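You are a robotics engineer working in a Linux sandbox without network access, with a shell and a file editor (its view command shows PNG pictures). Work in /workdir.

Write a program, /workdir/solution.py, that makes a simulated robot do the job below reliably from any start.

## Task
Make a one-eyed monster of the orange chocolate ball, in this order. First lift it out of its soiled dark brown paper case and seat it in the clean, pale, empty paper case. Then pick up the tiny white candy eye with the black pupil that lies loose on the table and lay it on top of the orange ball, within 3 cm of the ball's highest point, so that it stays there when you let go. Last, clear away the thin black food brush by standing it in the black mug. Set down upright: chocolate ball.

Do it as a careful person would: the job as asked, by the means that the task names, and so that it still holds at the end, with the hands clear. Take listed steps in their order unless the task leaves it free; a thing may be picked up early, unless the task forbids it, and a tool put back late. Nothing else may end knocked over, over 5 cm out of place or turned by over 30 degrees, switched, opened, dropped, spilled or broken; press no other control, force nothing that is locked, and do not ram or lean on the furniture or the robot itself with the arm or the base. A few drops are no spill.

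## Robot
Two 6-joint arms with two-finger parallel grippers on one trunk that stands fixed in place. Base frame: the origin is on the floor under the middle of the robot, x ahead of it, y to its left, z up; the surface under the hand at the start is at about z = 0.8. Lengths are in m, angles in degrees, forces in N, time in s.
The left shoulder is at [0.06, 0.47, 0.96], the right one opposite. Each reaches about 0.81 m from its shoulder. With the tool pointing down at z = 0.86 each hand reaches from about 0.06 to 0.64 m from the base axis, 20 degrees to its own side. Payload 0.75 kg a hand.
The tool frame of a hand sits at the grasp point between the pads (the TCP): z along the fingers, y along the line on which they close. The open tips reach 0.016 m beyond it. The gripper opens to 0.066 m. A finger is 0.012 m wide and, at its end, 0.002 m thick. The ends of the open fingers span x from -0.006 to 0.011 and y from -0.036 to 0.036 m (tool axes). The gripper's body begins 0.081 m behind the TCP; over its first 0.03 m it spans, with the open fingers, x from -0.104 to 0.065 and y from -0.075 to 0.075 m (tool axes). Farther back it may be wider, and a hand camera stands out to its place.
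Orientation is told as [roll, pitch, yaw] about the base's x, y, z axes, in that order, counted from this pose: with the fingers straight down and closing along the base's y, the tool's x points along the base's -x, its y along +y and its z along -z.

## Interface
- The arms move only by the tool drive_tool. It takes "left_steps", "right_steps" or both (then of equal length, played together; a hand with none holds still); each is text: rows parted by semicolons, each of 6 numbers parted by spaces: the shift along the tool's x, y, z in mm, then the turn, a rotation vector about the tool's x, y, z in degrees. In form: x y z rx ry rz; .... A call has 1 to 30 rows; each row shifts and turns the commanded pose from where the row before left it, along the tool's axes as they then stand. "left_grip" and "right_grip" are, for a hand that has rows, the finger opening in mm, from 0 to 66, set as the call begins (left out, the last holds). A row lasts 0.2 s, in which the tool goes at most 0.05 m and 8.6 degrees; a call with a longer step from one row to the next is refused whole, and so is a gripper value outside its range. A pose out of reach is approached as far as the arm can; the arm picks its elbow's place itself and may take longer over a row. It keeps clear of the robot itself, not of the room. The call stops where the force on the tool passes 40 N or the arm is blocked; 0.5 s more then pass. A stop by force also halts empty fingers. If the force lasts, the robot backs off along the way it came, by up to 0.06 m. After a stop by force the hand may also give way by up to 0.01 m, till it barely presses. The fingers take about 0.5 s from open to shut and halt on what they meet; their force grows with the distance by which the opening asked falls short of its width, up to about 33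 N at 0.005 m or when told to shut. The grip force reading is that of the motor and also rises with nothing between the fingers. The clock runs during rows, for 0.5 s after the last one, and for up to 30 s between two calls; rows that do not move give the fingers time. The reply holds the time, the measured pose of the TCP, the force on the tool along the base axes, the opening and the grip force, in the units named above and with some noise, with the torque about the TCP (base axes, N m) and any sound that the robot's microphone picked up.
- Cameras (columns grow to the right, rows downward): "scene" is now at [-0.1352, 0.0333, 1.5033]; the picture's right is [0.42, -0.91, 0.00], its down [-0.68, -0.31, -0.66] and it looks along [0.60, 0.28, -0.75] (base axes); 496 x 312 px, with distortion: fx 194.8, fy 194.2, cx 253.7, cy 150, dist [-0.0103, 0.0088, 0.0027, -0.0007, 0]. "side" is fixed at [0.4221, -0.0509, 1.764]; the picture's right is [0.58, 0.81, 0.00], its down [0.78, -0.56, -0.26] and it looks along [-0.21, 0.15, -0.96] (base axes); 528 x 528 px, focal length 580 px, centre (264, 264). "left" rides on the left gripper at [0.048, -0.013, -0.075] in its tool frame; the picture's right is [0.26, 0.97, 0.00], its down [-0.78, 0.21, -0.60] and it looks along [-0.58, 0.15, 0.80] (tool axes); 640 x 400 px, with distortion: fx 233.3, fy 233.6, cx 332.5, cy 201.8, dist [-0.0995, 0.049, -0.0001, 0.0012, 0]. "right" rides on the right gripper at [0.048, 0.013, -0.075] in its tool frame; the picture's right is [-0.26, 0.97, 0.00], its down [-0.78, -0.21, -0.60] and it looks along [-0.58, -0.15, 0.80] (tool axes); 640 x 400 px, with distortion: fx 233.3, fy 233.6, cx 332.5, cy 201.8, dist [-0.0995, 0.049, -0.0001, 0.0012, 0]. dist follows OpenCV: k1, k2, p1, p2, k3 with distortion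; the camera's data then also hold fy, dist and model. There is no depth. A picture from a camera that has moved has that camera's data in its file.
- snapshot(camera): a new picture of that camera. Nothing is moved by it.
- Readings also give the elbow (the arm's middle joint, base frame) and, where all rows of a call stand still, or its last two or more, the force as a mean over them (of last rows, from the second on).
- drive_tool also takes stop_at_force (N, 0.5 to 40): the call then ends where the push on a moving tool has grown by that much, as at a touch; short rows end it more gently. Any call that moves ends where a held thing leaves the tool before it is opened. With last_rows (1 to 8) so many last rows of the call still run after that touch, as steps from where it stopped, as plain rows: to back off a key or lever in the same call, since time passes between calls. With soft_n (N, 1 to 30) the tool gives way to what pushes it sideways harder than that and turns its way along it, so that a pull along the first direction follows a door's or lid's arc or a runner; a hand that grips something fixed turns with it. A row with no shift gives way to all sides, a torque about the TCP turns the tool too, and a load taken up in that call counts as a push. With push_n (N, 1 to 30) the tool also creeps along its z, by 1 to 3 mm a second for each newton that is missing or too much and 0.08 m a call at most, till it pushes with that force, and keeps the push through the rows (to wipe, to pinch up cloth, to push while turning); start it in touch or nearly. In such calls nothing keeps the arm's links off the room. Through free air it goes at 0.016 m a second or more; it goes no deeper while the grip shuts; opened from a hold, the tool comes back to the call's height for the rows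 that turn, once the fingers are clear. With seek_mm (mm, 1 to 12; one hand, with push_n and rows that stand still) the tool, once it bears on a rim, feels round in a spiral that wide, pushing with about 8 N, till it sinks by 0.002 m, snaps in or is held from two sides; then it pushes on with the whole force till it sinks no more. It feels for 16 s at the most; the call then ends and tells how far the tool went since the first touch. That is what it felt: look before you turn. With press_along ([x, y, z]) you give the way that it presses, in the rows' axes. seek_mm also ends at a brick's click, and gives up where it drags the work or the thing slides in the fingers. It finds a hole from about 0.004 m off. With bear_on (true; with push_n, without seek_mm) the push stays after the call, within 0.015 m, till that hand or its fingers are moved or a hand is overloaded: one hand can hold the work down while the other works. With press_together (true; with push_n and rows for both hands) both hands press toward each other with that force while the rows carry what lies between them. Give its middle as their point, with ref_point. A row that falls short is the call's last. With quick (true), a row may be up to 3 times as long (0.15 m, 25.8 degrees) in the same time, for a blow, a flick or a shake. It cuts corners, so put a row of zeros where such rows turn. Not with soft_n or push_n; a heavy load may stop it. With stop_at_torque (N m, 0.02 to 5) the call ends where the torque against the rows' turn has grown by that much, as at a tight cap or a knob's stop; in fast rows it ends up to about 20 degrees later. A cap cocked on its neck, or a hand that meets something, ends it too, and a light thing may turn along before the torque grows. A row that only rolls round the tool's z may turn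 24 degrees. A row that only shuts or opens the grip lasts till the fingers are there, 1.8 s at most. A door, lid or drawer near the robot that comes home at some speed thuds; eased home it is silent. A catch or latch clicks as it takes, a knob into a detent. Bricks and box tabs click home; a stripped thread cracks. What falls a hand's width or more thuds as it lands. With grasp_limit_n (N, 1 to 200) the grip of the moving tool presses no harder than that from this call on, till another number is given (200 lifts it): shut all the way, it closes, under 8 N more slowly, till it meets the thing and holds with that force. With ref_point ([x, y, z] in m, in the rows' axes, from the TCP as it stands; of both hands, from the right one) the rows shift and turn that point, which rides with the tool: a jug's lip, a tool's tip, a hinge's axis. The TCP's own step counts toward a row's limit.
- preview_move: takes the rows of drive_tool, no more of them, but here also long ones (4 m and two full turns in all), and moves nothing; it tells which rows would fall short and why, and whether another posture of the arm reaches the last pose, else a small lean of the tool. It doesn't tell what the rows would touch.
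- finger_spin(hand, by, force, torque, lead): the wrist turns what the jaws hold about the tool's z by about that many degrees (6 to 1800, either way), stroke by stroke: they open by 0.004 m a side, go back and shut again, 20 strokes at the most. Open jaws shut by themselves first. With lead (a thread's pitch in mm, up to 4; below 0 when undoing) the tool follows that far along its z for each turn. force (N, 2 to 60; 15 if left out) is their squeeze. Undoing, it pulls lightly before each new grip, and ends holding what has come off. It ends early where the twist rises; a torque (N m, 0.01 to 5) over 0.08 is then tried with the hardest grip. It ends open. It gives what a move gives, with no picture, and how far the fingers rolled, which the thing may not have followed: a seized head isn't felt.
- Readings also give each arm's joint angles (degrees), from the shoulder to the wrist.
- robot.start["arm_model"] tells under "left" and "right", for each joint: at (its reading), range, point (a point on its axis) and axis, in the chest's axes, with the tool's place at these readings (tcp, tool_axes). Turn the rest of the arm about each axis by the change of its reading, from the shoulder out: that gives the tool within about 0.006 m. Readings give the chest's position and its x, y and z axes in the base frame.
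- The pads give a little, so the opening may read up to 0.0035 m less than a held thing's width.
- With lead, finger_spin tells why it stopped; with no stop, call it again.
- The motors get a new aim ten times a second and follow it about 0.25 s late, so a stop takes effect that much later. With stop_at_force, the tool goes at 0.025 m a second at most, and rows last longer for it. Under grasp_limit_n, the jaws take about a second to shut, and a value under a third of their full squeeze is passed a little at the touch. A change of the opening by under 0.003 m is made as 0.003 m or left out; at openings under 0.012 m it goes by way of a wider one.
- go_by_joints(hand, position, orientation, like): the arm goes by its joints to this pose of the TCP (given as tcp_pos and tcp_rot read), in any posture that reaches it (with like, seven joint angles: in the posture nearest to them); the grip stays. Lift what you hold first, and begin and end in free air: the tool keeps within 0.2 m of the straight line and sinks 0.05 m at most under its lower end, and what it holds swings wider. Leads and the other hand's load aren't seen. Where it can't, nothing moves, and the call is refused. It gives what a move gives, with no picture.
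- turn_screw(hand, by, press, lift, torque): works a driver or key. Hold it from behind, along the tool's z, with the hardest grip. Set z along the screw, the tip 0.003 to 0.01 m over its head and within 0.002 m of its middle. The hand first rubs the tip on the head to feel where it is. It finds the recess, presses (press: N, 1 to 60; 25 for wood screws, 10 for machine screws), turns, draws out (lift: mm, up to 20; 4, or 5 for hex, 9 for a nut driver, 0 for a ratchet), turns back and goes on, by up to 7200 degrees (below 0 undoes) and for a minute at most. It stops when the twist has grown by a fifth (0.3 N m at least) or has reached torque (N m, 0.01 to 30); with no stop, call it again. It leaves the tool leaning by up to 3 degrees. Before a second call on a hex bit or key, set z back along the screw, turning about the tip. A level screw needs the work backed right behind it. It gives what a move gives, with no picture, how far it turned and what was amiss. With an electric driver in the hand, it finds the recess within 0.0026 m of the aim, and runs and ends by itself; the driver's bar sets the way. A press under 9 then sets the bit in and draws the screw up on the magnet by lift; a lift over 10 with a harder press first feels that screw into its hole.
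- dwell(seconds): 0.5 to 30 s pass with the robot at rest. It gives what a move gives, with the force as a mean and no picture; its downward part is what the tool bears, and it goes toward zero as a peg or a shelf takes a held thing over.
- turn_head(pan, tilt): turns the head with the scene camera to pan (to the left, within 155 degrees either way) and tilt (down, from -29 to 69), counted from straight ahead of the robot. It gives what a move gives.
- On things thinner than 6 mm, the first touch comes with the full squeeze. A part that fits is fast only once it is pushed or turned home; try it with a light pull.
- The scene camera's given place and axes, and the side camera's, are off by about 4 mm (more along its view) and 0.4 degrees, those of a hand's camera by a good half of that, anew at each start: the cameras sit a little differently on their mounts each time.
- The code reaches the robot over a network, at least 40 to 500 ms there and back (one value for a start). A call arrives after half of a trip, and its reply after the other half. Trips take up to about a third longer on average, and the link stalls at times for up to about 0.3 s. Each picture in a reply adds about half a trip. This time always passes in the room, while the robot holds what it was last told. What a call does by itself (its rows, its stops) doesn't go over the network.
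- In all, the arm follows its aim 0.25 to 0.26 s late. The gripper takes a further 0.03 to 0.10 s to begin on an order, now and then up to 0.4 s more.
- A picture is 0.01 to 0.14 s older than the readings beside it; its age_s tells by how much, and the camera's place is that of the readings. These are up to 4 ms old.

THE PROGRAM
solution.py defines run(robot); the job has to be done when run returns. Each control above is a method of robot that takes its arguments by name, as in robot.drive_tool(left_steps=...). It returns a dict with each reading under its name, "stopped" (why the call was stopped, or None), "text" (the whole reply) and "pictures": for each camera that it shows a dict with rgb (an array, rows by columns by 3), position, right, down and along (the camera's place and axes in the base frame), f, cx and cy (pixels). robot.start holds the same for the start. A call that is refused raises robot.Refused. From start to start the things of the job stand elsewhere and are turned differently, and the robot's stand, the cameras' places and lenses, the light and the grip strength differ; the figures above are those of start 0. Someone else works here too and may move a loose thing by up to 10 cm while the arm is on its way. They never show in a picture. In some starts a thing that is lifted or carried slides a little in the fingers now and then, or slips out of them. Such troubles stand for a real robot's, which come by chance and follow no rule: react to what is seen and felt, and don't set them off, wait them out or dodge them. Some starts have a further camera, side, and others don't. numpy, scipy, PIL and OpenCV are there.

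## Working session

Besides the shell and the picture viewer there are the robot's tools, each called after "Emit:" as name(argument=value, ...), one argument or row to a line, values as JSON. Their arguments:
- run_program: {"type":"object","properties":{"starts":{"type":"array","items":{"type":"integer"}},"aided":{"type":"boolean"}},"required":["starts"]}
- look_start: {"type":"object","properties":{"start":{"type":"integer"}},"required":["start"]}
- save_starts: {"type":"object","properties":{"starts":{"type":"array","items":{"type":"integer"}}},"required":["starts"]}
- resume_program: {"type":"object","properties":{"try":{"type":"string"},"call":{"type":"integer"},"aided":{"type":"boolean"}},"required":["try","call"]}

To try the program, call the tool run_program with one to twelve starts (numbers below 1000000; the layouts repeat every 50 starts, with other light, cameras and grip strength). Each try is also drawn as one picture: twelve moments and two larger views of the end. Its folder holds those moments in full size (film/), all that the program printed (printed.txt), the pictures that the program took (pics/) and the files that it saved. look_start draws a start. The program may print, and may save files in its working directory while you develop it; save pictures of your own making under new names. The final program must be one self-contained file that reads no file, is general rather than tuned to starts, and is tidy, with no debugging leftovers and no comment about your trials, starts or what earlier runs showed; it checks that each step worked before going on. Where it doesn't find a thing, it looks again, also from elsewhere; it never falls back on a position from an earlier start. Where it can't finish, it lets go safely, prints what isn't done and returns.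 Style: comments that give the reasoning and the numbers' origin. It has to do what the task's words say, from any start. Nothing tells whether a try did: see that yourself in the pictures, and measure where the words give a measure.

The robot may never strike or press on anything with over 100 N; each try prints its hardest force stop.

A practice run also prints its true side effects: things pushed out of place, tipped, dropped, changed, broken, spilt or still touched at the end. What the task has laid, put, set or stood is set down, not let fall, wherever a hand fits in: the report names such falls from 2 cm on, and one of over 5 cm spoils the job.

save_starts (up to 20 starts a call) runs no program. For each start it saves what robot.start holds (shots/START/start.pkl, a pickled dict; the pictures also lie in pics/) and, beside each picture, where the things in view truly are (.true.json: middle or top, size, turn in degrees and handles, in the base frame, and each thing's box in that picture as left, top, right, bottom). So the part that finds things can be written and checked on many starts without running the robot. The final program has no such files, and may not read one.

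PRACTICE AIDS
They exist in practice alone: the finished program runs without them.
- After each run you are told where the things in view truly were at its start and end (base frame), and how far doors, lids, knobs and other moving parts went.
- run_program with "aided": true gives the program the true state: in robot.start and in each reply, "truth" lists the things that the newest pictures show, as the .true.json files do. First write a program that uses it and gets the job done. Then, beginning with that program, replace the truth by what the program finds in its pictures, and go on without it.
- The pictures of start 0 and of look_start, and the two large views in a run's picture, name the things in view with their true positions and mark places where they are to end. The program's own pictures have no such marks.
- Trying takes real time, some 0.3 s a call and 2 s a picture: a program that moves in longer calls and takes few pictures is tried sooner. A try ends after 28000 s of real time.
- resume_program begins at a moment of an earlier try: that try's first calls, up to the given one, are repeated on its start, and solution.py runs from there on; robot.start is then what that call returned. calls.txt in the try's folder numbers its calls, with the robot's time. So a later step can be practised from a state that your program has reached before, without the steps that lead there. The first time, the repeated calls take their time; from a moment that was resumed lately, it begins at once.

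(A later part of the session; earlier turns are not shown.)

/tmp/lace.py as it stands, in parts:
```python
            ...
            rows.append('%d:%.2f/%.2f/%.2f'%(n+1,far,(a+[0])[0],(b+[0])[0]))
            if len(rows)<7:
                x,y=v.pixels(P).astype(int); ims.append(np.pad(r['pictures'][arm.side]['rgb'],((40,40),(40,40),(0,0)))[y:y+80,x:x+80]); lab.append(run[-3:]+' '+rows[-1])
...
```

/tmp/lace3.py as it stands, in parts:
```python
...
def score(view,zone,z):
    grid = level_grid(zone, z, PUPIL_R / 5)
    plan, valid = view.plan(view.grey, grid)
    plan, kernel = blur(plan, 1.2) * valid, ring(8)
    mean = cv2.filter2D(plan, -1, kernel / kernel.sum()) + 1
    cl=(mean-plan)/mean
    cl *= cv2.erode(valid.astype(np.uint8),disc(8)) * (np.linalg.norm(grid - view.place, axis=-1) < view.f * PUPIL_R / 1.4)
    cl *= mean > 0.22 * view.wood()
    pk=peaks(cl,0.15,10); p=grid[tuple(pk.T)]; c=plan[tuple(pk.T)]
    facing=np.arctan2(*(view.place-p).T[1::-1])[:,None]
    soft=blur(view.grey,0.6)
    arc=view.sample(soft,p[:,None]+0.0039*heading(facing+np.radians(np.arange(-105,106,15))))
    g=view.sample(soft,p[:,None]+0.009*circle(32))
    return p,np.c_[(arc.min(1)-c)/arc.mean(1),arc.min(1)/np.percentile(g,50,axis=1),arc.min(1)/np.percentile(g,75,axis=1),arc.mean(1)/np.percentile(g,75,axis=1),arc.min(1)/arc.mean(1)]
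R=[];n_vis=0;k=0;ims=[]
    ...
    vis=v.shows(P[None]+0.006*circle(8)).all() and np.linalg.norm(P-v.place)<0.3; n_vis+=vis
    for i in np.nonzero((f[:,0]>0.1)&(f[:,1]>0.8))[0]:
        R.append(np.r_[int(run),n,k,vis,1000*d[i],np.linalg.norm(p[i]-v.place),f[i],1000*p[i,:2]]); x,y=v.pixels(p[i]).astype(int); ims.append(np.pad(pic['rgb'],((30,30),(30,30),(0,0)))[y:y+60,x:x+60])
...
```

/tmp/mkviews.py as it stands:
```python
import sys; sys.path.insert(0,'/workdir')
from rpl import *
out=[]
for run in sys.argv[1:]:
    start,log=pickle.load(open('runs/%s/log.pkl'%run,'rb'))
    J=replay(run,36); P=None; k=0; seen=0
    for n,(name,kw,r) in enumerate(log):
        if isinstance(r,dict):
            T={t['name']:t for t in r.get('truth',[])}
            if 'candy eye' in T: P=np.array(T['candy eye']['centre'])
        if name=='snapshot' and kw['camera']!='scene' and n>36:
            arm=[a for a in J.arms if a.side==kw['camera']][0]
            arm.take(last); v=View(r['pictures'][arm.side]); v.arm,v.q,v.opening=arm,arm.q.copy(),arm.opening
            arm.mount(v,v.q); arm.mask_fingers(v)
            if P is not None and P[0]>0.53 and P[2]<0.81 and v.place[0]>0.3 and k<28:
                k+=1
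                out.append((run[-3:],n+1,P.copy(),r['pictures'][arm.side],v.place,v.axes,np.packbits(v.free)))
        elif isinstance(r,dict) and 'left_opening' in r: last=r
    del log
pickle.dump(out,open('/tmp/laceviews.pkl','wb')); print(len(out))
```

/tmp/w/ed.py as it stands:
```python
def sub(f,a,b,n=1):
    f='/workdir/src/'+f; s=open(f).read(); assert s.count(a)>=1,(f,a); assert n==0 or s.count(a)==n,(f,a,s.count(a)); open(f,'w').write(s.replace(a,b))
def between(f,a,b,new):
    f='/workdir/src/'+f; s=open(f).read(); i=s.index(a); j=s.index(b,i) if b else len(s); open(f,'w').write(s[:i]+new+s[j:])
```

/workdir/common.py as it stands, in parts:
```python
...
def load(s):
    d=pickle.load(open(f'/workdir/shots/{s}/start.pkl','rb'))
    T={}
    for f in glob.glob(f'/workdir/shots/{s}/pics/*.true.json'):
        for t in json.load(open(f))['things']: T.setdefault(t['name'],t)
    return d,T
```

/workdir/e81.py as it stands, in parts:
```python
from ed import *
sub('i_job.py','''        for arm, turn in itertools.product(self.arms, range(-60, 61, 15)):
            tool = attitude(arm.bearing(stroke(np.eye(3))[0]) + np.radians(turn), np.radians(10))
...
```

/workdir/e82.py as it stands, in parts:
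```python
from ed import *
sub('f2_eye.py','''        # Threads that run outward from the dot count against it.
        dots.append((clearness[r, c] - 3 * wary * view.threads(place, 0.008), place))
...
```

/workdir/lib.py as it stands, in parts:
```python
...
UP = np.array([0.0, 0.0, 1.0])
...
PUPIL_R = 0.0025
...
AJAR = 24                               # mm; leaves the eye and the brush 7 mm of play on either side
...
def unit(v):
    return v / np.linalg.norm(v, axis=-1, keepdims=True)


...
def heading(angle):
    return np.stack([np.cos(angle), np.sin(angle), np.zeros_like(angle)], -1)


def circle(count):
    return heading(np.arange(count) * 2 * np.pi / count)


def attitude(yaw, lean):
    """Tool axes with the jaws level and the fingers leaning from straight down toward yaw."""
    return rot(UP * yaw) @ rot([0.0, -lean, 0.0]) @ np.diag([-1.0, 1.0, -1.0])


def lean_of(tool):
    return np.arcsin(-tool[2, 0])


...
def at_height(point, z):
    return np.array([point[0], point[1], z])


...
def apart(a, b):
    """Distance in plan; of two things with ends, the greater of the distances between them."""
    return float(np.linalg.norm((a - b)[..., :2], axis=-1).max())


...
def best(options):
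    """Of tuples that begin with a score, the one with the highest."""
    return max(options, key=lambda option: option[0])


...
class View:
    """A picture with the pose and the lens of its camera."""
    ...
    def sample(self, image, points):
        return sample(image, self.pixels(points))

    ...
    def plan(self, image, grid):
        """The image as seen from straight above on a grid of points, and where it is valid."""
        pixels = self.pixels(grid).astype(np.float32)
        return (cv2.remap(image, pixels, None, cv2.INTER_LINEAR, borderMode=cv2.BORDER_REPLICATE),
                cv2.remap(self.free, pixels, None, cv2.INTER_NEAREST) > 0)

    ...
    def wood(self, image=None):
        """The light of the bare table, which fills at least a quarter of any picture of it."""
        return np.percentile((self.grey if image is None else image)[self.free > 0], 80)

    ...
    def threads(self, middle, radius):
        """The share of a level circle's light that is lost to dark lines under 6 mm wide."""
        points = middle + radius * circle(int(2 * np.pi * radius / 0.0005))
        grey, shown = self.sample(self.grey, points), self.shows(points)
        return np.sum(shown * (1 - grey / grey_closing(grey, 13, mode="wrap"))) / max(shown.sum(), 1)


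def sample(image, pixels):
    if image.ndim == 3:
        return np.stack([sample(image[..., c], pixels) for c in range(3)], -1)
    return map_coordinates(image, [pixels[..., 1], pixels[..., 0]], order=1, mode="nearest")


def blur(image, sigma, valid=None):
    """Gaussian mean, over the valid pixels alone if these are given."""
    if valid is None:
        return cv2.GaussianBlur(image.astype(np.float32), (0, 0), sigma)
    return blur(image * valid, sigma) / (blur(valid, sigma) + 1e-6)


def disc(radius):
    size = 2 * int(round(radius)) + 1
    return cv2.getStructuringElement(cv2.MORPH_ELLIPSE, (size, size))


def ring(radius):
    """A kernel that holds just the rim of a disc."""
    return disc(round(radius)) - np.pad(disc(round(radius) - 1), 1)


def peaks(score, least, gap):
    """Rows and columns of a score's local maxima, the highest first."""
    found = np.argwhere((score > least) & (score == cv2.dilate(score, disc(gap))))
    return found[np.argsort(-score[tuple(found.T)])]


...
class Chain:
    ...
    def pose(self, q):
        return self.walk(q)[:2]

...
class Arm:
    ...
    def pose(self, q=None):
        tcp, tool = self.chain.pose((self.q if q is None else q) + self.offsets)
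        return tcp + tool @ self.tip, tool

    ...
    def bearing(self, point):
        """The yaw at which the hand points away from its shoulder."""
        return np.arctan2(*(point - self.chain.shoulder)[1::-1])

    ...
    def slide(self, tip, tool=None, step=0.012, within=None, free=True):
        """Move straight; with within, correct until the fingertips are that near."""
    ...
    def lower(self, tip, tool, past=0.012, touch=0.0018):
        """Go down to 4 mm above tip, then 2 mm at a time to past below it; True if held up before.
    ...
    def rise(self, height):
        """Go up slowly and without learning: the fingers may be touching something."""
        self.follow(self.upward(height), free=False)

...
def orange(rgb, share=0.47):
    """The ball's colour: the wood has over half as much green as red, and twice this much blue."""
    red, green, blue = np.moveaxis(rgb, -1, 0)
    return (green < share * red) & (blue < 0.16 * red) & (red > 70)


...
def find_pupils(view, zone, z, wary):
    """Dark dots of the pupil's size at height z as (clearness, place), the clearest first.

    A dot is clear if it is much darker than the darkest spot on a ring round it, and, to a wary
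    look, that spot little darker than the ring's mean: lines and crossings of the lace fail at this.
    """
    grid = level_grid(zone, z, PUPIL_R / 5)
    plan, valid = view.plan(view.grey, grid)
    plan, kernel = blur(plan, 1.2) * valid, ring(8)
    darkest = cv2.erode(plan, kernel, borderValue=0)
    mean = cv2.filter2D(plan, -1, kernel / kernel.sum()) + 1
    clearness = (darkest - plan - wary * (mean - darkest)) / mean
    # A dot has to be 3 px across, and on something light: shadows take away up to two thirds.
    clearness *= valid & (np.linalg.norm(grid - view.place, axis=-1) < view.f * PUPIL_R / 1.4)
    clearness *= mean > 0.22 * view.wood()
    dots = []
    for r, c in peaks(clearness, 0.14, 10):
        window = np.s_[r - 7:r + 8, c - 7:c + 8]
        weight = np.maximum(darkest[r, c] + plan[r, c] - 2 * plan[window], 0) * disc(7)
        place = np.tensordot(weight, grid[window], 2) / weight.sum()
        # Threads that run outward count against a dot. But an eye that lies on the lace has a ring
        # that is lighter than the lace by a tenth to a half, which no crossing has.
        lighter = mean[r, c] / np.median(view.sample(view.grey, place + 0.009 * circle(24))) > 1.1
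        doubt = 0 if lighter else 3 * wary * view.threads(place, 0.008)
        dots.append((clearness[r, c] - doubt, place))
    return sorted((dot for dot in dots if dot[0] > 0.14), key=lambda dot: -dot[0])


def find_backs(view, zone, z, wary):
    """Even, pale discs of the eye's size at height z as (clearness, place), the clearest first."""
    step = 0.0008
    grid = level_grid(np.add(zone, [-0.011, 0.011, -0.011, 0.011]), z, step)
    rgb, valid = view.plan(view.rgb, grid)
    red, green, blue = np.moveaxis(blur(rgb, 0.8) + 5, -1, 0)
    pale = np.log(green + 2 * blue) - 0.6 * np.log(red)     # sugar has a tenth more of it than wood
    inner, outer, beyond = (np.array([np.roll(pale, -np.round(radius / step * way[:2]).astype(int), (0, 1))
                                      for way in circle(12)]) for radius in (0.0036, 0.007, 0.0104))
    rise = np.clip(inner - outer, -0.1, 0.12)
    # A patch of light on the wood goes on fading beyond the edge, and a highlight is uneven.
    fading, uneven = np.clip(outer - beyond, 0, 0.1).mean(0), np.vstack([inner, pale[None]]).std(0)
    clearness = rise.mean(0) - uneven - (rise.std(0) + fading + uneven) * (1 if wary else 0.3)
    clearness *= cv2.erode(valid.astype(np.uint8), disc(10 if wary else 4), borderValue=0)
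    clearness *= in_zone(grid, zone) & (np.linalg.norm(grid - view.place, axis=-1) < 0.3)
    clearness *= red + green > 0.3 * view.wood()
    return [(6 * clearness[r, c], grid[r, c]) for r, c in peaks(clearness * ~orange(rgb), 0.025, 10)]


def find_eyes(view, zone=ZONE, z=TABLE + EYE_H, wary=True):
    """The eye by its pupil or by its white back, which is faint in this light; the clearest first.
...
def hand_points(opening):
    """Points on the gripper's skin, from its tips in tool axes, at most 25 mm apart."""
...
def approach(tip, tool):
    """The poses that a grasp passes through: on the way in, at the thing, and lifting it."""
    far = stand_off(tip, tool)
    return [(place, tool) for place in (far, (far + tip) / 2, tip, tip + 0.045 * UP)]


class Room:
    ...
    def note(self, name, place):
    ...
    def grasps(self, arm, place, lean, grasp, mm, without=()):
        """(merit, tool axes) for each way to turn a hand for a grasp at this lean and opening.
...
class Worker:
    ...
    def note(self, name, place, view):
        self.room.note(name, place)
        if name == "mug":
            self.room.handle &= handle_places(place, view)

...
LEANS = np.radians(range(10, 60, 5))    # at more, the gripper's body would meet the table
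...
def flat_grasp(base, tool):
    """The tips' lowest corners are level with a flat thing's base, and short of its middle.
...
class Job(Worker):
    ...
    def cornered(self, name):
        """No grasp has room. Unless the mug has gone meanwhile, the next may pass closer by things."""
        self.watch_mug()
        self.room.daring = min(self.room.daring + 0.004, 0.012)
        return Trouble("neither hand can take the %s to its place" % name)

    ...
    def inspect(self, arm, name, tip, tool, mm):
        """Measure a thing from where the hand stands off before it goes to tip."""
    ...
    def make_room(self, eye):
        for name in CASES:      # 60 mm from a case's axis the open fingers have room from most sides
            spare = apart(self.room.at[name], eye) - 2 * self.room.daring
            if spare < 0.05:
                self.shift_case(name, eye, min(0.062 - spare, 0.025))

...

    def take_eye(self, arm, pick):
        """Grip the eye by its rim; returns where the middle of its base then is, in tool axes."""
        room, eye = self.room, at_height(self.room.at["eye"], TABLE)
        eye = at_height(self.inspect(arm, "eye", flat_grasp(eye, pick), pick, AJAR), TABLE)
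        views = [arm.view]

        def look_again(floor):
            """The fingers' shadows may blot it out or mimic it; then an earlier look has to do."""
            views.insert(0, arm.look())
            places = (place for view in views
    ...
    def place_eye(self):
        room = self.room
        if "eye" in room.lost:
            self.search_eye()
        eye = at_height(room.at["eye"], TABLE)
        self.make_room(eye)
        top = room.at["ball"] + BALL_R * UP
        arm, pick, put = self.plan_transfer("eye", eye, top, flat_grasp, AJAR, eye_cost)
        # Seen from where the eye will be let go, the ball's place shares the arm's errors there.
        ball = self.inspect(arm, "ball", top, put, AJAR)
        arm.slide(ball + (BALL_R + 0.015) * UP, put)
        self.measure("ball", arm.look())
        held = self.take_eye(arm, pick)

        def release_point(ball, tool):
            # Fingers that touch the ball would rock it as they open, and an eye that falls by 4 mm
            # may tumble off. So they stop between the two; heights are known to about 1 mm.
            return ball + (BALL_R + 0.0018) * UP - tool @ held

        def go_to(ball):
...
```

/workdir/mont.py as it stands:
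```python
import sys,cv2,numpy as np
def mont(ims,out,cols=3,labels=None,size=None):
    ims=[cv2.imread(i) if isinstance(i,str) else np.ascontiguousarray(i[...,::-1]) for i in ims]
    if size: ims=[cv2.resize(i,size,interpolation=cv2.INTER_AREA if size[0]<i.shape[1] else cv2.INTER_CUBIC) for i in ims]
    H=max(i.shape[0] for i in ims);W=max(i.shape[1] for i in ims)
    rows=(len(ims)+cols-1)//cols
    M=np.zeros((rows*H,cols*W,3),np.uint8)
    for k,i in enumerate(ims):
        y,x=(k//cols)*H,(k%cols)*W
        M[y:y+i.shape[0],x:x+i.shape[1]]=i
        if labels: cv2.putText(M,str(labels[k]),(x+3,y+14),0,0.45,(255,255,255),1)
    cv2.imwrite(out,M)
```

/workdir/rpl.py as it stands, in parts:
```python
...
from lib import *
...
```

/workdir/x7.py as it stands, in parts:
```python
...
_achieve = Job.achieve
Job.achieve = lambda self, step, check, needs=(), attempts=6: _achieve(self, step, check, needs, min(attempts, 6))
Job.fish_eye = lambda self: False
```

View /workdir/pics/a.png

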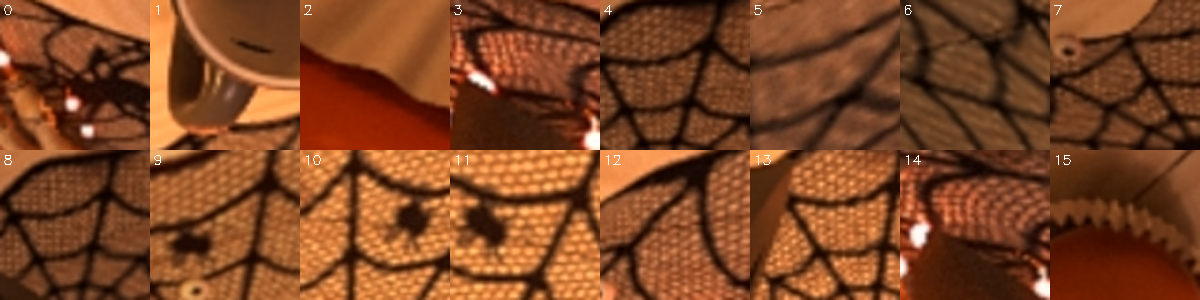

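```bash
cd /workdir && grep -h 'plan eye' runs/03[2-5]_*/out.txt runs/04*/out.txt runs/05[0-4]*/out.txt | awk '{print int($6+0.5)}' | sort -n | uniq -c | tr '\n' ' '; cat > e83.py <<'E'
from ed import *
between('f2_eye.py','''    clearness = (darkest - plan - wary * (mean - darkest)) / mean
''','''    return sorted((dot for dot in dots''','''    # A dot has to be 3 px across, and on something light: shadows take away up to two thirds.
    valid &= (np.linalg.norm(grid - view.place, axis=-1) < view.f * PUPIL_R / 1.4)
    valid &= mean > 0.22 * view.wood()
    clearness = valid * (darkest - plan - wary * (mean - darkest)) / mean
    dots = []
    for r, c in peaks(clearness, 0.14, 10):
        window = np.s_[r - 7:r + 8, c - 7:c + 8]
        weight = np.maximum(darkest[r, c] + plan[r, c] - 2 * plan[window], 0) * disc(7)
        place = np.tensordot(weight, grid[window], 2) / weight.sum()
        # Threads that run outward from the dot count against it.
        dots.append((clearness[r, c] - 3 * wary * view.threads(place, 0.008), place))
    # On the lace, the dark behind the dome breaks the ring. But there its near side is, all along,
    # lighter than what lies round it, which that of no crossing is.
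    cells = tuple(peaks(cv2.erode(valid.astype(np.uint8), disc(8)) * (1 - plan / mean), 0.15, 10).T)
    if cells[0].size:
        places, grey = grid[cells], blur(view.grey, 0.6)
        near = np.arctan2(*(view.place - places).T[1::-1])[:, None] + np.radians(np.arange(-105, 106, 15))
        arc = view.sample(grey, places[:, None] + 0.0039 * heading(near))
        ground = np.percentile(view.sample(grey, places[:, None] + 0.009 * circle(32)), 75, axis=1)
        dots += zip(np.minimum((arc.min(1) - plan[cells]) / arc.mean(1), 2 * (arc.min(1) / ground - 0.95)),
                    places)
''')
sub('f2_eye.py',"valid &= (np.linalg.norm(grid - view.place, axis=-1) < view.f * PUPIL_R / 1.4)","valid &= np.linalg.norm(grid - view.place, axis=-1) < view.f * PUPIL_R / 1.4")
sub('i_job.py','''    def take_eye(self, arm, pick):
''','''    def rake_eye(self, eye):
        """Draw the eye toward the robot with the fingertips as a fork, 7 mm apart."""
        room, options = self.room, []
        for arm, lean, turn, length in itertools.product(self.arms, LEANS, range(-60, 61, 10), (0.025, 0.05)):
            yaw = arm.bearing(eye) + np.radians(turn)
            tool, stroke = attitude(yaw, lean), -length * heading(yaw)
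            # The fingers overhang the dome by up to 7 mm, and its place may be 5 mm off.
            tip = flat_grasp(eye + 0.012 * heading(yaw), tool)
            merit = room.merit(arm, approach(tip, tool) + [(tip + stroke, tool)], hand_points(0.007), ["eye"])
            options.append((merit - lean / 2 - abs(turn) / 200 - 20 * stroke[0], arm, tip, tool, stroke))
        merit, arm, tip, tool, stroke = best(options)
        print("# plan rake", merit, arm.side, np.degrees(lean_of(tool)), 1000 * stroke)  # DEV
        if merit < -5:
            raise self.cornered("eye")
        tip = tip + at_height(self.inspect(arm, "eye", tip, tool, 7) - eye, 0)
        arm.slide(tip + 0.012 * UP, tool, within=0.002)
        arm.lower(tip, tool)
        # Aimed 2 mm into the table, the tips stay on it while the joints change their direction.
        arm.slide(arm.pose()[0] + stroke - 0.002 * UP, tool, step=0.004, free=False)
        arm.rise(0.045)
        room.note("eye", room.at["eye"] + stroke - 0.007 * unit(stroke))

    def take_eye(self, arm, pick):
''')
sub('i_job.py','''        self.make_room(eye)
        top =''','''        self.make_room(eye)
        # Behind the ball, it may take more than 25 degrees of lean; the pads would then squeeze it out.
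        if eye[0] > room.at["ball"][0] and all(
                merit < -5 for arm, lean in itertools.product(self.arms, LEANS[:4])
                for merit, _ in room.grasps(arm, eye, lean, flat_grasp, AJAR)):
            return self.rake_eye(eye)
        top =''')
E
cp -r src /tmp/src_e82; python e83.py && sed -i 's/min(attempts, 6)/min(attempts, 10)/' x7.py && ./build.sh src/z_dev.py x7.py && python -c "import ast;ast.parse(open('solution.py').read());print('ok')" && awk 'length>110 && !/# DEV$/' lib.py; timeout 400 python /tmp/lace.py 056_start162 056_start154
```

```text
    101 10      39 15      52 20       7 25 ok
056_start162 tilt 0 96:0.22/0.52/0.00 98:0.20/0.47/0.00 102:0.22/0.47/0.00 104:0.18/0.22/0.00 106:0.23/0.45/0.00 108:0.21/0.47/0.00 110:0.27/0.41/0.00 112:0.20/0.00/0.00 114:0.19/0.00/0.00 118:0.24/0.52/0.00 122:0.26/0.00/0.00 194:0.21/0.00/0.00 196:0.25/0.00/0.00 198:0.18/0.54/0.00 200:0.18/0.48/0.00 203:0.28/0.17/0.00
056_start154 tilt 0 125:0.27/0.20/0.00 130:0.26/0.24/0.00 133:0.24/0.37/0.00 135:0.25/0.00/0.00 138:0.24/0.00/0.00 141:0.22/0.29/0.00 143:0.27/0.00/0.00 146:0.22/0.30/0.00 148:0.23/0.00/0.00 151:0.10/0.00/0.00 161:0.10/0.00/0.00 169:0.10/0.00/0.00 177:0.22/0.51/0.00 179:0.18/0.00/0.00 181:0.29/0.00/0.00 184:0.23/0.00/0.00
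```

Emit:
run_program(
  starts=[154,156,157,161,162],
  aided=true,
)

```text
start 154: the program ran to its end; ended at 271 s after 150 calls; force stops 0; side effects: none; picture: runs/057_start154/film.png
truly, at the start (base frame, m): chocolate bomb middle [0.48, -0.09, 0.833], turned -90.0 degrees; paper case middle [0.449, 0.045, 0.814], turned -71.0 degrees; candy eye middle [0.323, -0.011, 0.802], turned -52.0 degrees; food brush middle [0.33, 0.2, 0.803], turned -142.0 degrees; mug middle [0.468, 0.299, 0.847], turned 113.0 degrees; soiled paper case middle [0.48, -0.09, 0.814], turned -90.0 degrees; skeleton hand ornament middle [0.698, 0.218, 0.821], turned -90.0 degrees
truly, at the end (base frame, m): chocolate bomb middle [0.451, 0.043, 0.833], turned -79.0 degrees; paper case middle [0.449, 0.045, 0.814], turned -71.0 degrees; candy eye middle [0.451, 0.042, 0.867], turned -45.0 degrees; food brush middle [0.33, 0.2, 0.803], turned -142.0 degrees; mug middle [0.468, 0.299, 0.847], turned 113.0 degrees; round piping nozzle middle [0.572, -0.394, 0.814], turned -4.0 degrees; round-tip piping bag middle [0.569, -0.488, 0.82]; soiled paper case middle [0.48, -0.09, 0.814], turned -90.0 degrees; grass piping nozzle middle [0.651, -0.394, 0.814], turned -177.0 degrees; candle remote middle [0.63, 0.57, 0.807], turned -90.0 degrees; grass-tip piping bag middle [0.652, -0.488, 0.821]; left table drawer middle [0.521, 0.37, 0.683], slid to 0.0 (shut 0.0, open 0.36); right table drawer middle [0.521, -0.27, 0.683], slid to 0.0 (shut 0.0, open 0.36)
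truly, parts that move: right table drawer slides from 0 (shut) to 360 (open) mm: 0 at the start, 0 to 0 on the way, 0 at the end; left table drawer slides from 0 (shut) to 360 (open) mm: 0 at the start, 0 to 0 on the way, 0 at the end; remote off button slides from 0 (shut) to 2 (open) mm: -0 at the start, -0 to -0 on the way, -0 at the end; remote on button slides from 0 (shut) to 2 (open) mm: -0 at the start, -0 to -0 on the way, -0 at the end; string lights switch slides from -12 (shut) to 0 (open) mm: -0 at the start, -0 to -0 on the way, -0 at the end
 82 TEST spot [593.1  135.72 804.  ] 35.0
 91 Trouble: TEST drop
100 Trouble: neither hand can take the eye to its place
149 All done.

start 156: the program ran to its end; ended at 217 s after 121 calls; force stops 0; side effects: none; picture: runs/057_start156/film.png
truly, at the start (base frame, m): chocolate bomb middle [0.48, -0.04, 0.833], turned -90.0 degrees; paper case middle [0.448, 0.076, 0.814], turned -179.0 degrees; candy eye middle [0.316, 0.109, 0.802], turned 76.0 degrees; food brush middle [0.354, 0.205, 0.803], turned -91.0 degrees; mug middle [0.478, 0.257, 0.847], turned -74.0 degrees; soiled paper case middle [0.48, -0.04, 0.814], turned -90.0 degrees
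truly, at the end (base frame, m): chocolate bomb middle [0.447, 0.074, 0.833], turned -81.0 degrees; paper case middle [0.448, 0.076, 0.814], turned -179.0 degrees; candy eye middle [0.6, 0.024, 0.802], turned 123.0 degrees; food brush middle [0.354, 0.205, 0.803], turned -91.0 degrees; mug middle [0.478, 0.257, 0.847], turned -74.0 degrees; round piping nozzle middle [0.572, -0.344, 0.814], turned -4.0 degrees; round-tip piping bag middle [0.569, -0.438, 0.82]; grass piping nozzle middle [0.651, -0.344, 0.814], turned -177.0 degrees; soiled paper case middle [0.48, -0.04, 0.814], turned -90.0 degrees; grass-tip piping bag middle [0.652, -0.438, 0.821]; left table drawer middle [0.521, 0.42, 0.683], slid to 0.0 (shut 0.0, open 0.36)
truly, parts that move: left table drawer slides from 0 (shut) to 360 (open) mm: 0 at the start, 0 to 0 on the way, 0 at the end; right table drawer slides from 0 (shut) to 360 (open) mm: 0 at the start, 0 to 0 on the way, 0 at the end; remote off button slides from 0 (shut) to 2 (open) mm: -0 at the start, -0 to -0 on the way, -0 at the end; remote on button slides from 0 (shut) to 2 (open) mm: -0 at the start, -0 to -0 on the way, -0 at the end
 82 TEST spot [597.4   20.77 804.  ] 39.99999999999999
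 92 Trouble: TEST drop
105 Trouble: neither hand can take the eye to its place
109 Trouble: neither hand can take the eye to its place
112 Trouble: neither hand can take the eye to its place
115 Trouble: neither hand can take the eye to its place
118 Trouble: neither hand can take the eye to its place
120 Not done: laying the eye on the ball; standing the brush in the mug

start 157: the program ran to its end; ended at 553 s after 245 calls; force stops 0; side effects: none; picture: runs/057_start157/film.png
truly, at the start (base frame, m): chocolate bomb middle [0.43, -0.09, 0.833], turned -90.0 degrees; paper case middle [0.395, 0.032, 0.814], turned -3.0 degrees; candy eye middle [0.281, 0.002, 0.802], turned 89.0 degrees; food brush middle [0.269, 0.118, 0.803], turned 60.0 degrees; mug middle [0.424, 0.298, 0.847], turned -175.0 degrees; soiled paper case middle [0.43, -0.09, 0.814], turned -90.0 degrees; left eye of the bomb middle [0.656, 0.06, 0.866], turned -79.0 degrees; skeleton hand ornament middle [0.648, 0.218, 0.821], turned -90.0 degrees; right eye of the bomb middle [0.663, 0.044, 0.866], turned -116.0 degrees
truly, at the end (base frame, m): chocolate bomb middle [0.393, 0.031, 0.833], turned -78.0 degrees; paper case middle [0.395, 0.032, 0.814], turned -3.0 degrees; food brush middle [0.269, 0.118, 0.803], turned 60.0 degrees; mug middle [0.424, 0.298, 0.847], turned -175.0 degrees; round piping nozzle middle [0.522, -0.394, 0.814], turned -4.0 degrees; round-tip piping bag middle [0.519, -0.488, 0.82]; soiled paper case middle [0.43, -0.09, 0.814], turned -90.0 degrees; grass piping nozzle middle [0.601, -0.394, 0.814], turned -177.0 degrees; candle remote middle [0.58, 0.57, 0.807], turned -90.0 degrees; grass-tip piping bag middle [0.602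, -0.488, 0.821]; right table drawer middle [0.471, -0.27, 0.683], slid to 0.0 (shut 0.0, open 0.36); left table drawer middle [0.471, 0.37, 0.683], slid to 0.0 (shut 0.0, open 0.36); sponge middle [0.545, 0.72, 0.816]
truly, parts that move: right table drawer slides from 0 (shut) to 360 (open) mm: 0 at the start, 0 to 0 on the way, 0 at the end; left table drawer slides from 0 (shut) to 360 (open) mm: 0 at the start, 0 to 0 on the way, 0 at the end; remote off button slides from 0 (shut) to 2 (open) mm: -0 at the start, -0 to -0 on the way, -0 at the end; remote on button slides from 0 (shut) to 2 (open) mm: -0 at the start, -0 to -0 on the way, -0 at the end; string lights switch slides from -12 (shut) to 0 (open) mm: -0 at the start, -0 to -0 on the way, -0 at the end
 79 TEST spot [565.88   2.33 804.  ] 39.99999999999999
 88 Trouble: TEST drop
151 Trouble: the eye isn't where it was
213 Trouble: the eye may have stood on its edge
244 Not done: laying the eye on the ball; standing the brush in the mug

start 161: the program ran to its end; ended at 368 s after 200 calls; force stops 0; side effects: none; picture: runs/057_start161/film.png
truly, at the start (base frame, m): chocolate bomb middle [0.48, -0.04, 0.833], turned -90.0 degrees; paper case middle [0.439, 0.071, 0.814], turned -55.0 degrees; candy eye middle [0.355, 0.084, 0.802], turned 61.0 degrees; food brush middle [0.349, 0.226, 0.803], turned 48.0 degrees; mug middle [0.484, 0.306, 0.847], turned 76.0 degrees; soiled paper case middle [0.48, -0.04, 0.814], turned -90.0 degrees
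truly, at the end (base frame, m): chocolate bomb middle [0.438, 0.07, 0.833], turned -81.0 degrees; paper case middle [0.439, 0.071, 0.814], turned -55.0 degrees; candy eye middle [0.537, -0.006, 0.802], turned 81.0 degrees; food brush middle [0.349, 0.226, 0.803], turned 48.0 degrees; mug middle [0.484, 0.306, 0.847], turned 76.0 degrees; round piping nozzle middle [0.572, -0.344, 0.814], turned -4.0 degrees; round-tip piping bag middle [0.569, -0.438, 0.82]; soiled paper case middle [0.452, -0.049, 0.814], turned -91.0 degrees; grass piping nozzle middle [0.651, -0.344, 0.814], turned -177.0 degrees; grass-tip piping bag middle [0.652, -0.438, 0.821]; remote off button middle [0.616, 0.62, 0.815], slid to -0.0 (shut 0.0, open 0.002); left table drawer middle [0.521, 0.42, 0.683], slid to 0.0 (shut 0.0, open 0.36)
truly, parts that move: remote off button slides from 0 (shut) to 2 (open) mm: -0 at the start, -0 to -0 on the way, -0 at the end; left table drawer slides from 0 (shut) to 360 (open) mm: 0 at the start, 0 to 0 on the way, 0 at the end; right table drawer slides from 0 (shut) to 360 (open) mm: 0 at the start, 0 to 0 on the way, 0 at the end; remote on button slides from 0 (shut) to 2 (open) mm: -0 at the start, -0 to -0 on the way, -0 at the end
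 79 TEST spot [576.36  -5.55 804.  ] 39.99999999999999
 87 Trouble: TEST drop
 96 Trouble: neither hand can take the eye to its place
100 Trouble: neither hand can take the eye to its place
155 Trouble: the eye isn't where it was
196 Trouble: the eye isn't where it was
199 Not done: laying the eye on the ball; standing the brush in the mug

start 162: the program ran to its end; ended at 609 s after 239 calls; force stops 0; side effects: none; picture: runs/057_start162/film.png
truly, at the start (base frame, m): chocolate bomb middle [0.48, -0.09, 0.833], turned -90.0 degrees; paper case middle [0.469, 0.039, 0.814], turned 131.0 degrees; candy eye middle [0.345, 0.024, 0.802], turned 170.0 degrees; food brush middle [0.325, 0.119, 0.803], turned -102.0 degrees; mug middle [0.454, 0.261, 0.847], turned -37.0 degrees; soiled paper case middle [0.48, -0.09, 0.814], turned -90.0 degrees
truly, at the end (base frame, m): chocolate bomb middle [0.454, 0.025, 0.833], turned -82.0 degrees; paper case middle [0.454, 0.023, 0.814], turned 130.0 degrees; candy eye middle [0.555, 0.117, 0.802], turned -129.0 degrees; food brush middle [0.325, 0.119, 0.803], turned -102.0 degrees; mug middle [0.454, 0.261, 0.847], turned -37.0 degrees; round piping nozzle middle [0.572, -0.394, 0.814], turned -4.0 degrees; soiled paper case middle [0.484, -0.127, 0.814], turned -89.0 degrees; round-tip piping bag middle [0.569, -0.488, 0.82]; grass piping nozzle middle [0.651, -0.394, 0.814], turned -177.0 degrees; candle remote middle [0.63, 0.57, 0.807], turned -90.0 degrees; right table drawer middle [0.521, -0.27, 0.683], slid to 0.0 (shut 0.0, open 0.36); grass-tip piping bag middle [0.652, -0.488, 0.821]
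truly, parts that move: right table drawer slides from 0 (shut) to 360 (open) mm: 0 at the start, 0 to 0 on the way, 0 at the end; left table drawer slides from 0 (shut) to 360 (open) mm: 0 at the start, 0 to 0 on the way, 0 at the end; remote off button slides from 0 (shut) to 2 (open) mm: -0 at the start, -0 to -0 on the way, -0 at the end; remote on button slides from 0 (shut) to 2 (open) mm: -0 at the start, -0 to -0 on the way, -0 at the end; string lights switch slides from -12 (shut) to 0 (open) mm: -0 at the start, -0 to -0 on the way, -0 at the end
 78 TEST spot [559.21 109.23 804.  ] 20.0
 87 Trouble: TEST drop
235 Giving up: the eye is nowhere to be seen
238 Not done: laying the eye on the ball; standing the brush in the mug
```

```bash
cd /workdir && for s in 154 156 157 161 162; do echo "== $s"; awk '/TEST drop/{f=1} f' runs/057_start$s/out.txt | grep -E 'plan |eye miss|grip eye|Trouble|search eye|sight eye' | cut -c1-130 | head -16; python - <<E
import pickle,numpy as np
start,log=pickle.load(open('runs/057_start$s/log.pkl','rb')); P=None; o=[]
for n,(name,kw,r) in enumerate(log):
    T={t['name']:t for t in r.get('truth',[])} if isinstance(r,dict) else {}
    if 'candy eye' in T and n>85:
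        c=np.round(1000*np.array(T['candy eye']['centre'])).astype(int).tolist()+[T['candy eye']['tilt']]
        if c!=P: o.append('%d:%s'%(n+1,c)); P=c
print(*o[:9])
E
done
```

```text
== 154
 91 Trouble: TEST drop
 99 # search eye [np.float32(0.5433652), array([588.5, 136.5, 804. ])]
 99 # plan rake -8.210047226350882 left 10.0 [-48.86  10.61  -0.  ]
100 Trouble: neither hand can take the eye to its place
103 # plan rake -0.634793219827323 left 35.0 [-24.98   0.98  -0.  ]
107 # sight eye [array([0.5, 0.5, 0. ])]
115 # plan eye left 25.0 -0.28954798280925664 25 0
123 # sight eye [array([0.5, 0.5, 0. ])]
133 # eye miss [ 1.99 -0.19 -0.93] 802.126815607047 [[0.55], [0.52], [0.47]]
135 # grip eye 0.0088 9.1
87:[593, 136, 805, 25] 89:[591, 133, 802, 0] 90:[591, 135, 802, 0] 112:[592, 135, 802, 0] 114:[575, 137, 802, 0] 115:[574, 137, 802, 0] 130:[575, 137, 802, 0] 131:[576, 136, 802, 0] 134:[577, 138, 802, 1]
== 156
 92 Trouble: TEST drop
102 # search eye [np.float32(0.17565176), array([603.5,  17.5, 804. ])]
104 # plan rake -8.246302148950646 left 10.0 [-47.05  16.93  -0.  ]
105 Trouble: neither hand can take the eye to its place
108 # plan rake -8.246302148950646 left 10.0 [-47.05  16.93  -0.  ]
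109 Trouble: neither hand can take the eye to its place
111 # plan rake -8.246302148950646 left 10.0 [-47.05  16.93  -0.  ]
112 Trouble: neither hand can take the eye to its place
114 # plan rake -8.246302148950646 left 10.0 [-47.05  16.93  -0.  ]
115 Trouble: neither hand can take the eye to its place
117 # plan rake -8.246302148950646 left 10.0 [-47.05  16.93  -0.  ]
118 Trouble: neither hand can take the eye to its place
87:[594, 27, 805, 31] 88:[594, 27, 805, 30] 90:[600, 24, 802, 0]
== 157
 88 Trouble: TEST drop
103 # search eye [np.float32(0.18297368), array([615.4,  63.4, 804. ])]
105 # plan rake 0.15381301207213344 left 50.0 [-24.85   2.7   -0.  ]
109 # sight eye [array([-5.4, 10.6,  0. ])]
118 # plan rake 0.8083628104263609 left 39.99999999999999 [-49.91  -3.04  -0.  ]
120 # sight eye [array([2.94, 4.73, 0.  ])]
128 # plan eye left 20.0 0.707883773321229 20 0
136 # sight eye [array([ 8.65, -7.58, -0.  ])]
148 # eye miss [ 0.95 -0.41 -0.35] 801.3295730346422 [[0.32], [0.19], [0.32]]
149 # grip eye 0.0003 0.9
151 Trouble: the eye isn't where it was
158 # search eye [np.float64(0.14650575280189515), array([566.05,   2.75, 804.  ])]
171 # search eye [np.float32(0.26152843), array([615.4,  73. , 804. ])]
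178 # search eye [np.float32(0.15025556), array([588.2,  32.2, 804. ])]
213 Trouble: the eye may have stood on its edge
223 # search eye [np.float64(0.14058359146118166), array([565.7 ,   2.12, 804.  ])]
87:[571, 8, 802, 0]
== 161
 87 Trouble: TEST drop
 95 # search eye [np.float32(0.46772105), array([575.5,  -4.5, 804. ])]
 95 # plan rake -8.259355627003815 right 10.0 [-48.9  -10.45  -0.  ]
 96 Trouble: neither hand can take the eye to its place
 99 # plan rake -8.259355627003815 right 10.0 [-48.9  -10.45  -0.  ]
100 Trouble: neither hand can take the eye to its place
102 # plan rake -0.6075708300293171 right 39.99999999999999 [-46.34 -18.78  -0.  ]
105 # sight eye [array([-1.5,  1.5,  0. ])]
121 # plan eye right 25.0 0.03915352545313866 30 5
129 # sight eye [array([ 0.4 ,  0.67, -0.  ])]
145 # eye miss [ 8.14 -0.38 -3.79] 803.813243244479 [[0.53], [0.52], [0.48]]
152 # eye miss [-0.13  0.07  0.06] 803.5616212367536 [[0.42], [0.54], [0.52], [0.48]]
153 # grip eye 0.0 26.1
155 Trouble: the eye isn't where it was
160 # search eye [np.float64(0.3602442187070847), array([539.12,  -9.72, 804.  ])]
160 # plan eye right 29.999999999999996 0.19551536568394035 30 0
87:[576, -4, 802, 0] 109:[577, -4, 802, 0] 111:[577, -3, 802, 0] 113:[538, -18, 802, 0] 114:[537, -20, 802, 4] 134:[537, -20, 802, 3] 135:[536, -20, 802, 3] 142:[536, -20, 802, 2] 146:[536, -20, 802, 3]
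== 162
 87 Trouble: TEST drop
117 # search eye [np.float32(0.14071986), array([579.5, 231. , 804. ])]
129 # search eye [np.float32(0.14348519), array([531., 242., 804.])]
87:[555, 117, 802, 0]
```

```bash
cd /workdir && sed -i 's/len(rows)<7/len(rows)<13/' /tmp/lace.py && timeout 400 python /tmp/lace.py 057_start162 057_start157
```

```text
057_start162 tilt 0 95:0.25/0.00/0.00 97:0.29/0.00/0.00 103:0.23/0.00/0.00 105:0.24/0.00/0.00 108:0.25/0.00/0.00 111:0.21/0.00/0.00 113:0.24/0.00/0.00 115:0.27/0.00/0.00 117:0.29/0.00/0.00 119:0.22/0.00/0.00 131:0.24/0.00/0.00 133:0.22/0.00/0.00 139:0.25/0.00/0.00 208:0.20/0.00/0.00 210:0.22/0.00/0.00 213:0.24/0.00/0.00
057_start157 tilt 0 96:0.24/0.00/0.00 98:0.25/0.00/0.00 100:0.24/0.00/0.00 120:0.22/0.00/0.00 140:0.12/0.00/0.00 148:0.12/0.00/0.00 171:0.18/0.00/0.00 174:0.20/0.00/0.00 178:0.27/0.00/0.00 180:0.18/0.00/0.00 182:0.18/0.00/0.00 184:0.24/0.00/0.00 186:0.28/0.00/0.00 198:0.22/0.00/0.00 218:0.27/0.00/0.00 220:0.28/0.00/0.00
```

View /workdir/pics/a.png

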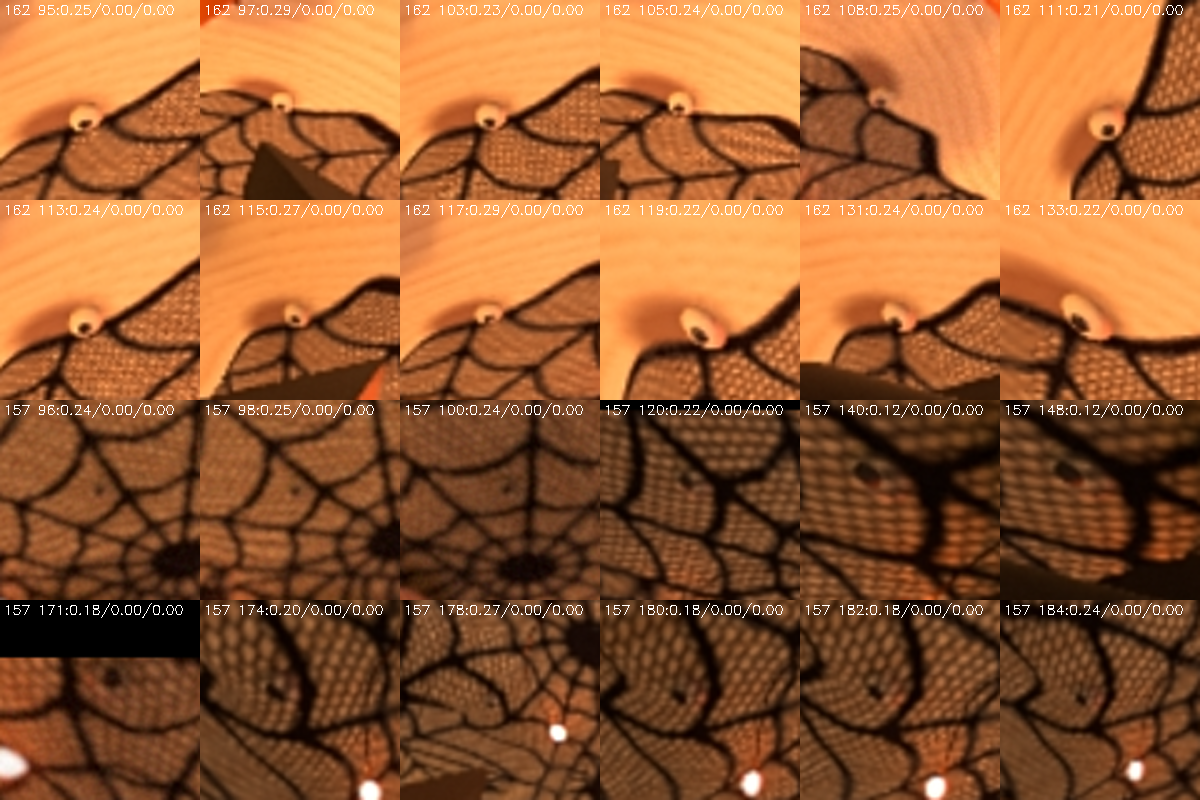

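```bash
cd /workdir && cp /tmp/laceviews.pkl /tmp/lv1.pkl && timeout 300 python /tmp/mkviews.py 057_start162 057_start157 057_start161 057_start156 && python - <<'E'
import pickle
a=pickle.load(open('/tmp/lv1.pkl','rb')); b=[(str(int(r[0])+100),)+r[1:] for r in pickle.load(open('/tmp/laceviews.pkl','rb'))]
pickle.dump(a+b,open('/tmp/laceviews.pkl','wb'))
E
sed -i 's/arc.min(1)\/arc.mean(1)\]/arc.min(1)\/arc.mean(1),arc.mean(1)\/np.percentile(g,35,axis=1),arc.mean(1)\/g.mean(1)]/; s/(f\[:,1\]>0.8)/(f[:,1]>0.6)/' /tmp/lace3.py && timeout 280 python /tmp/lace3.py; cat > /tmp/lace4.py <<'E'
import pickle,numpy as np,sys; sys.path.insert(0,'/workdir')
np.set_printoptions(precision=2,suppress=True,linewidth=200)
R,ims,n_vis=pickle.load(open('/tmp/R.pkl','rb')); a,b,c,d,e,f,g=R[:,6:13].T
print(R[(R[:,0]==262)&(R[:,4]<14)][:,[1,5,6,7,8,9,10,11,12]])
for name,s in (('now',np.minimum(a,2*(c-0.95))),('min(a,b-1)',np.minimum(a,b-1)),('g',np.minimum(a,2*(g*e-1))),('g1',np.minimum(a,(g*e-1))),('f',np.minimum(a,(f*e-1)))):
    print(name,n_vis,[(t,len(set(R[(s>t)&(R[:,4]<14)&(R[:,3]>0),2])),int(((s>t)&(R[:,4]<14)&(R[:,0]==262)).sum()),int(((s>t)&(R[:,4]>20)).sum())) for t in (0.14,0.2,0.3,0.4)])
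E
python /tmp/lace4.py
```

```text
75
[[100.     0.29   0.14   0.72   0.59   0.68   0.87   0.99   0.88]
 [100.     0.3    0.14   1.31   0.87   1.04   0.84   1.67   1.38]
 [105.     0.25   0.19   0.86   0.75   1.17   0.64   1.54   1.52]
 [111.     0.21   0.11   0.87   0.73   0.87   0.84   1.3    1.14]
 [113.     0.25   0.28   0.89   0.79   1.3    0.61   1.63   1.63]
 [131.     0.24   0.11   0.9    0.75   0.87   0.86   1.22   1.14]
 [139.     0.26   0.11   0.93   0.77   0.89   0.86   1.25   1.14]
 [141.     0.34   0.15   0.71   0.58   1.02   0.57   1.48   1.36]
 [150.     0.39   0.1    0.89   0.7    0.96   0.73   1.74   1.34]
 [157.     0.35   0.13   0.94   0.85   0.89   0.95   1.19   1.15]
 [157.     0.36   0.11   0.92   0.79   0.9    0.88   1.22   1.15]]
now 163 [(0.14, 62, 0, 4), (0.2, 55, 0, 0), (0.3, 39, 0, 0), (0.4, 21, 0, 0)]
min(a,b-1) 163 [(0.14, 72, 0, 10), (0.2, 58, 0, 5), (0.3, 38, 0, 2), (0.4, 15, 0, 2)]
g 163 [(0.14, 81, 0, 43), (0.2, 76, 0, 15), (0.3, 56, 0, 1), (0.4, 35, 0, 1)]
g1 163 [(0.14, 76, 0, 21), (0.2, 63, 0, 6), (0.3, 45, 0, 1), (0.4, 20, 0, 1)]
f 163 [(0.14, 89, 0, 107), (0.2, 80, 0, 41), (0.3, 55, 0, 6), (0.4, 28, 0, 2)]
```

```bash
cd /workdir && cat > /tmp/lace5.py <<'E'
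import sys,pickle; sys.path.insert(0,'/workdir')
from lib import *
rows=[]
for run,n,P,pic,place,axes,free in pickle.load(open('/tmp/laceviews.pkl','rb')):
    v=View(pic); v.place,v.axes=place,axes; v.free=np.unpackbits(free).reshape(400,640)
    for s,p in find_eyes(v,(0.5,0.62,-0.3,0.45)):
        if apart(p,P)>0.02: rows.append((int(run),n,s,type(s)==np.float32,v.threads(p,0.008),v.threads(p,0.016),*1000*p[:2]))
np.set_printoptions(precision=2,suppress=True,linewidth=200); R=np.array(rows); print(len(R)); print(R[np.argsort(-R[:,2])][:24])
E
timeout 500 python /tmp/lace5.py
```

```text
16
[[ 157.    125.      0.31    1.      0.11    0.18  609.8    65.  ]
 [ 157.    105.      0.28    1.      0.06    0.11  615.4    77.8 ]
 [ 257.    171.      0.26    1.      0.09    0.1   615.4    73.  ]
 [ 157.    109.      0.25    1.      0.14    0.19  613.     61.8 ]
 [ 257.    109.      0.22    1.      0.05    0.1   609.8    73.8 ]
 [ 257.    105.      0.21    1.      0.14    0.18  614.6    62.6 ]
 [ 156.    214.      0.2     1.      0.05    0.06  617.8    93.8 ]
 [ 257.    174.      0.2     1.      0.18    0.13  614.6    76.2 ]
 [ 257.    182.      0.2     1.      0.19    0.17  557.8    67.4 ]
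 [ 257.    103.      0.18    1.      0.13    0.17  615.4    63.4 ]
 [ 156.    202.      0.17    1.      0.06    0.09  615.4    90.6 ]
 [ 257.    178.      0.15    1.      0.11    0.08  588.2    32.2 ]
 [ 257.    182.      0.15    1.      0.18    0.14  616.2    62.6 ]
 [ 262.    129.      0.14    1.      0.07    0.03  531.    242.  ]
 [ 261.    129.      0.14    1.      0.07    0.08  585.   -136.  ]
 [ 262.    117.      0.14    1.      0.04    0.03  579.5   231.  ]]
```

```bash
cd /workdir && cat > e84.py <<'E'
from ed import *
sub('f2_eye.py','''    return [(6 * clearness[r, c], grid[r, c]) for r, c in peaks(clearness * ~orange(rgb), 0.025, 10)]
''','''    backs = [(6 * clearness[r, c], grid[r, c]) for r, c in peaks(clearness * ~orange(rgb), 0.025, 10)]
    # A cell of the lace is a pale disc, too, but a fainter one than the eye would be there.
    return [(score, place) for score, place in backs
            if score > 0.35 or not wary or view.threads(place, 0.016) < 0.06]
''')
sub('i_job.py','''        """Draw the eye toward the robot with the fingertips as a fork, 7 mm apart."""''','''        """Draw the eye nearer with the fingertips as a fork, 7 mm apart; False if there is no room."""''')
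sub('i_job.py','''        if merit < -5:
            raise self.cornered("eye")
        tip = tip + at_height(self.inspect(arm, "eye", tip, tool, 7) - eye, 0)''','''        if merit < -5:
            return False
        tip = tip + at_height(self.inspect(arm, "eye", tip, tool, 7) - eye, 0)''')
sub('i_job.py','''        room.note("eye", room.at["eye"] + stroke - 0.007 * unit(stroke))
''','''        room.note("eye", room.at["eye"] + stroke - 0.007 * unit(stroke))
        return True
''')
between('i_job.py','''        # Behind the ball, it may take more''','''        top =''','''        if eye[0] > room.at["ball"][0]:
            # Far back a hand has to lean. Beyond 20 degrees it grips the eye badly, beyond 30 not at all.
            lean = next((round(np.degrees(lean)) for lean in LEANS for arm in self.arms
                         if best(room.grasps(arm, eye, lean, flat_grasp, AJAR))[0] > -5), 90)
            if lean > 20 and self.rake_eye(eye):
                return
            if lean > 30:
                raise self.cornered("eye")
''')
E
python e84.py && ./build.sh src/z_dev.py x7.py && python -c "import ast;ast.parse(open('solution.py').read());print('ok')" && awk 'length>110 && !/# DEV$/' lib.py; timeout 300 python /tmp/lace5.py
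```

```text
ok
3
[[ 262.    129.      0.14    1.      0.07    0.03  531.    242.  ]
 [ 261.    129.      0.14    1.      0.07    0.08  585.   -136.  ]
 [ 262.    117.      0.14    1.      0.04    0.03  579.5   231.  ]]
```

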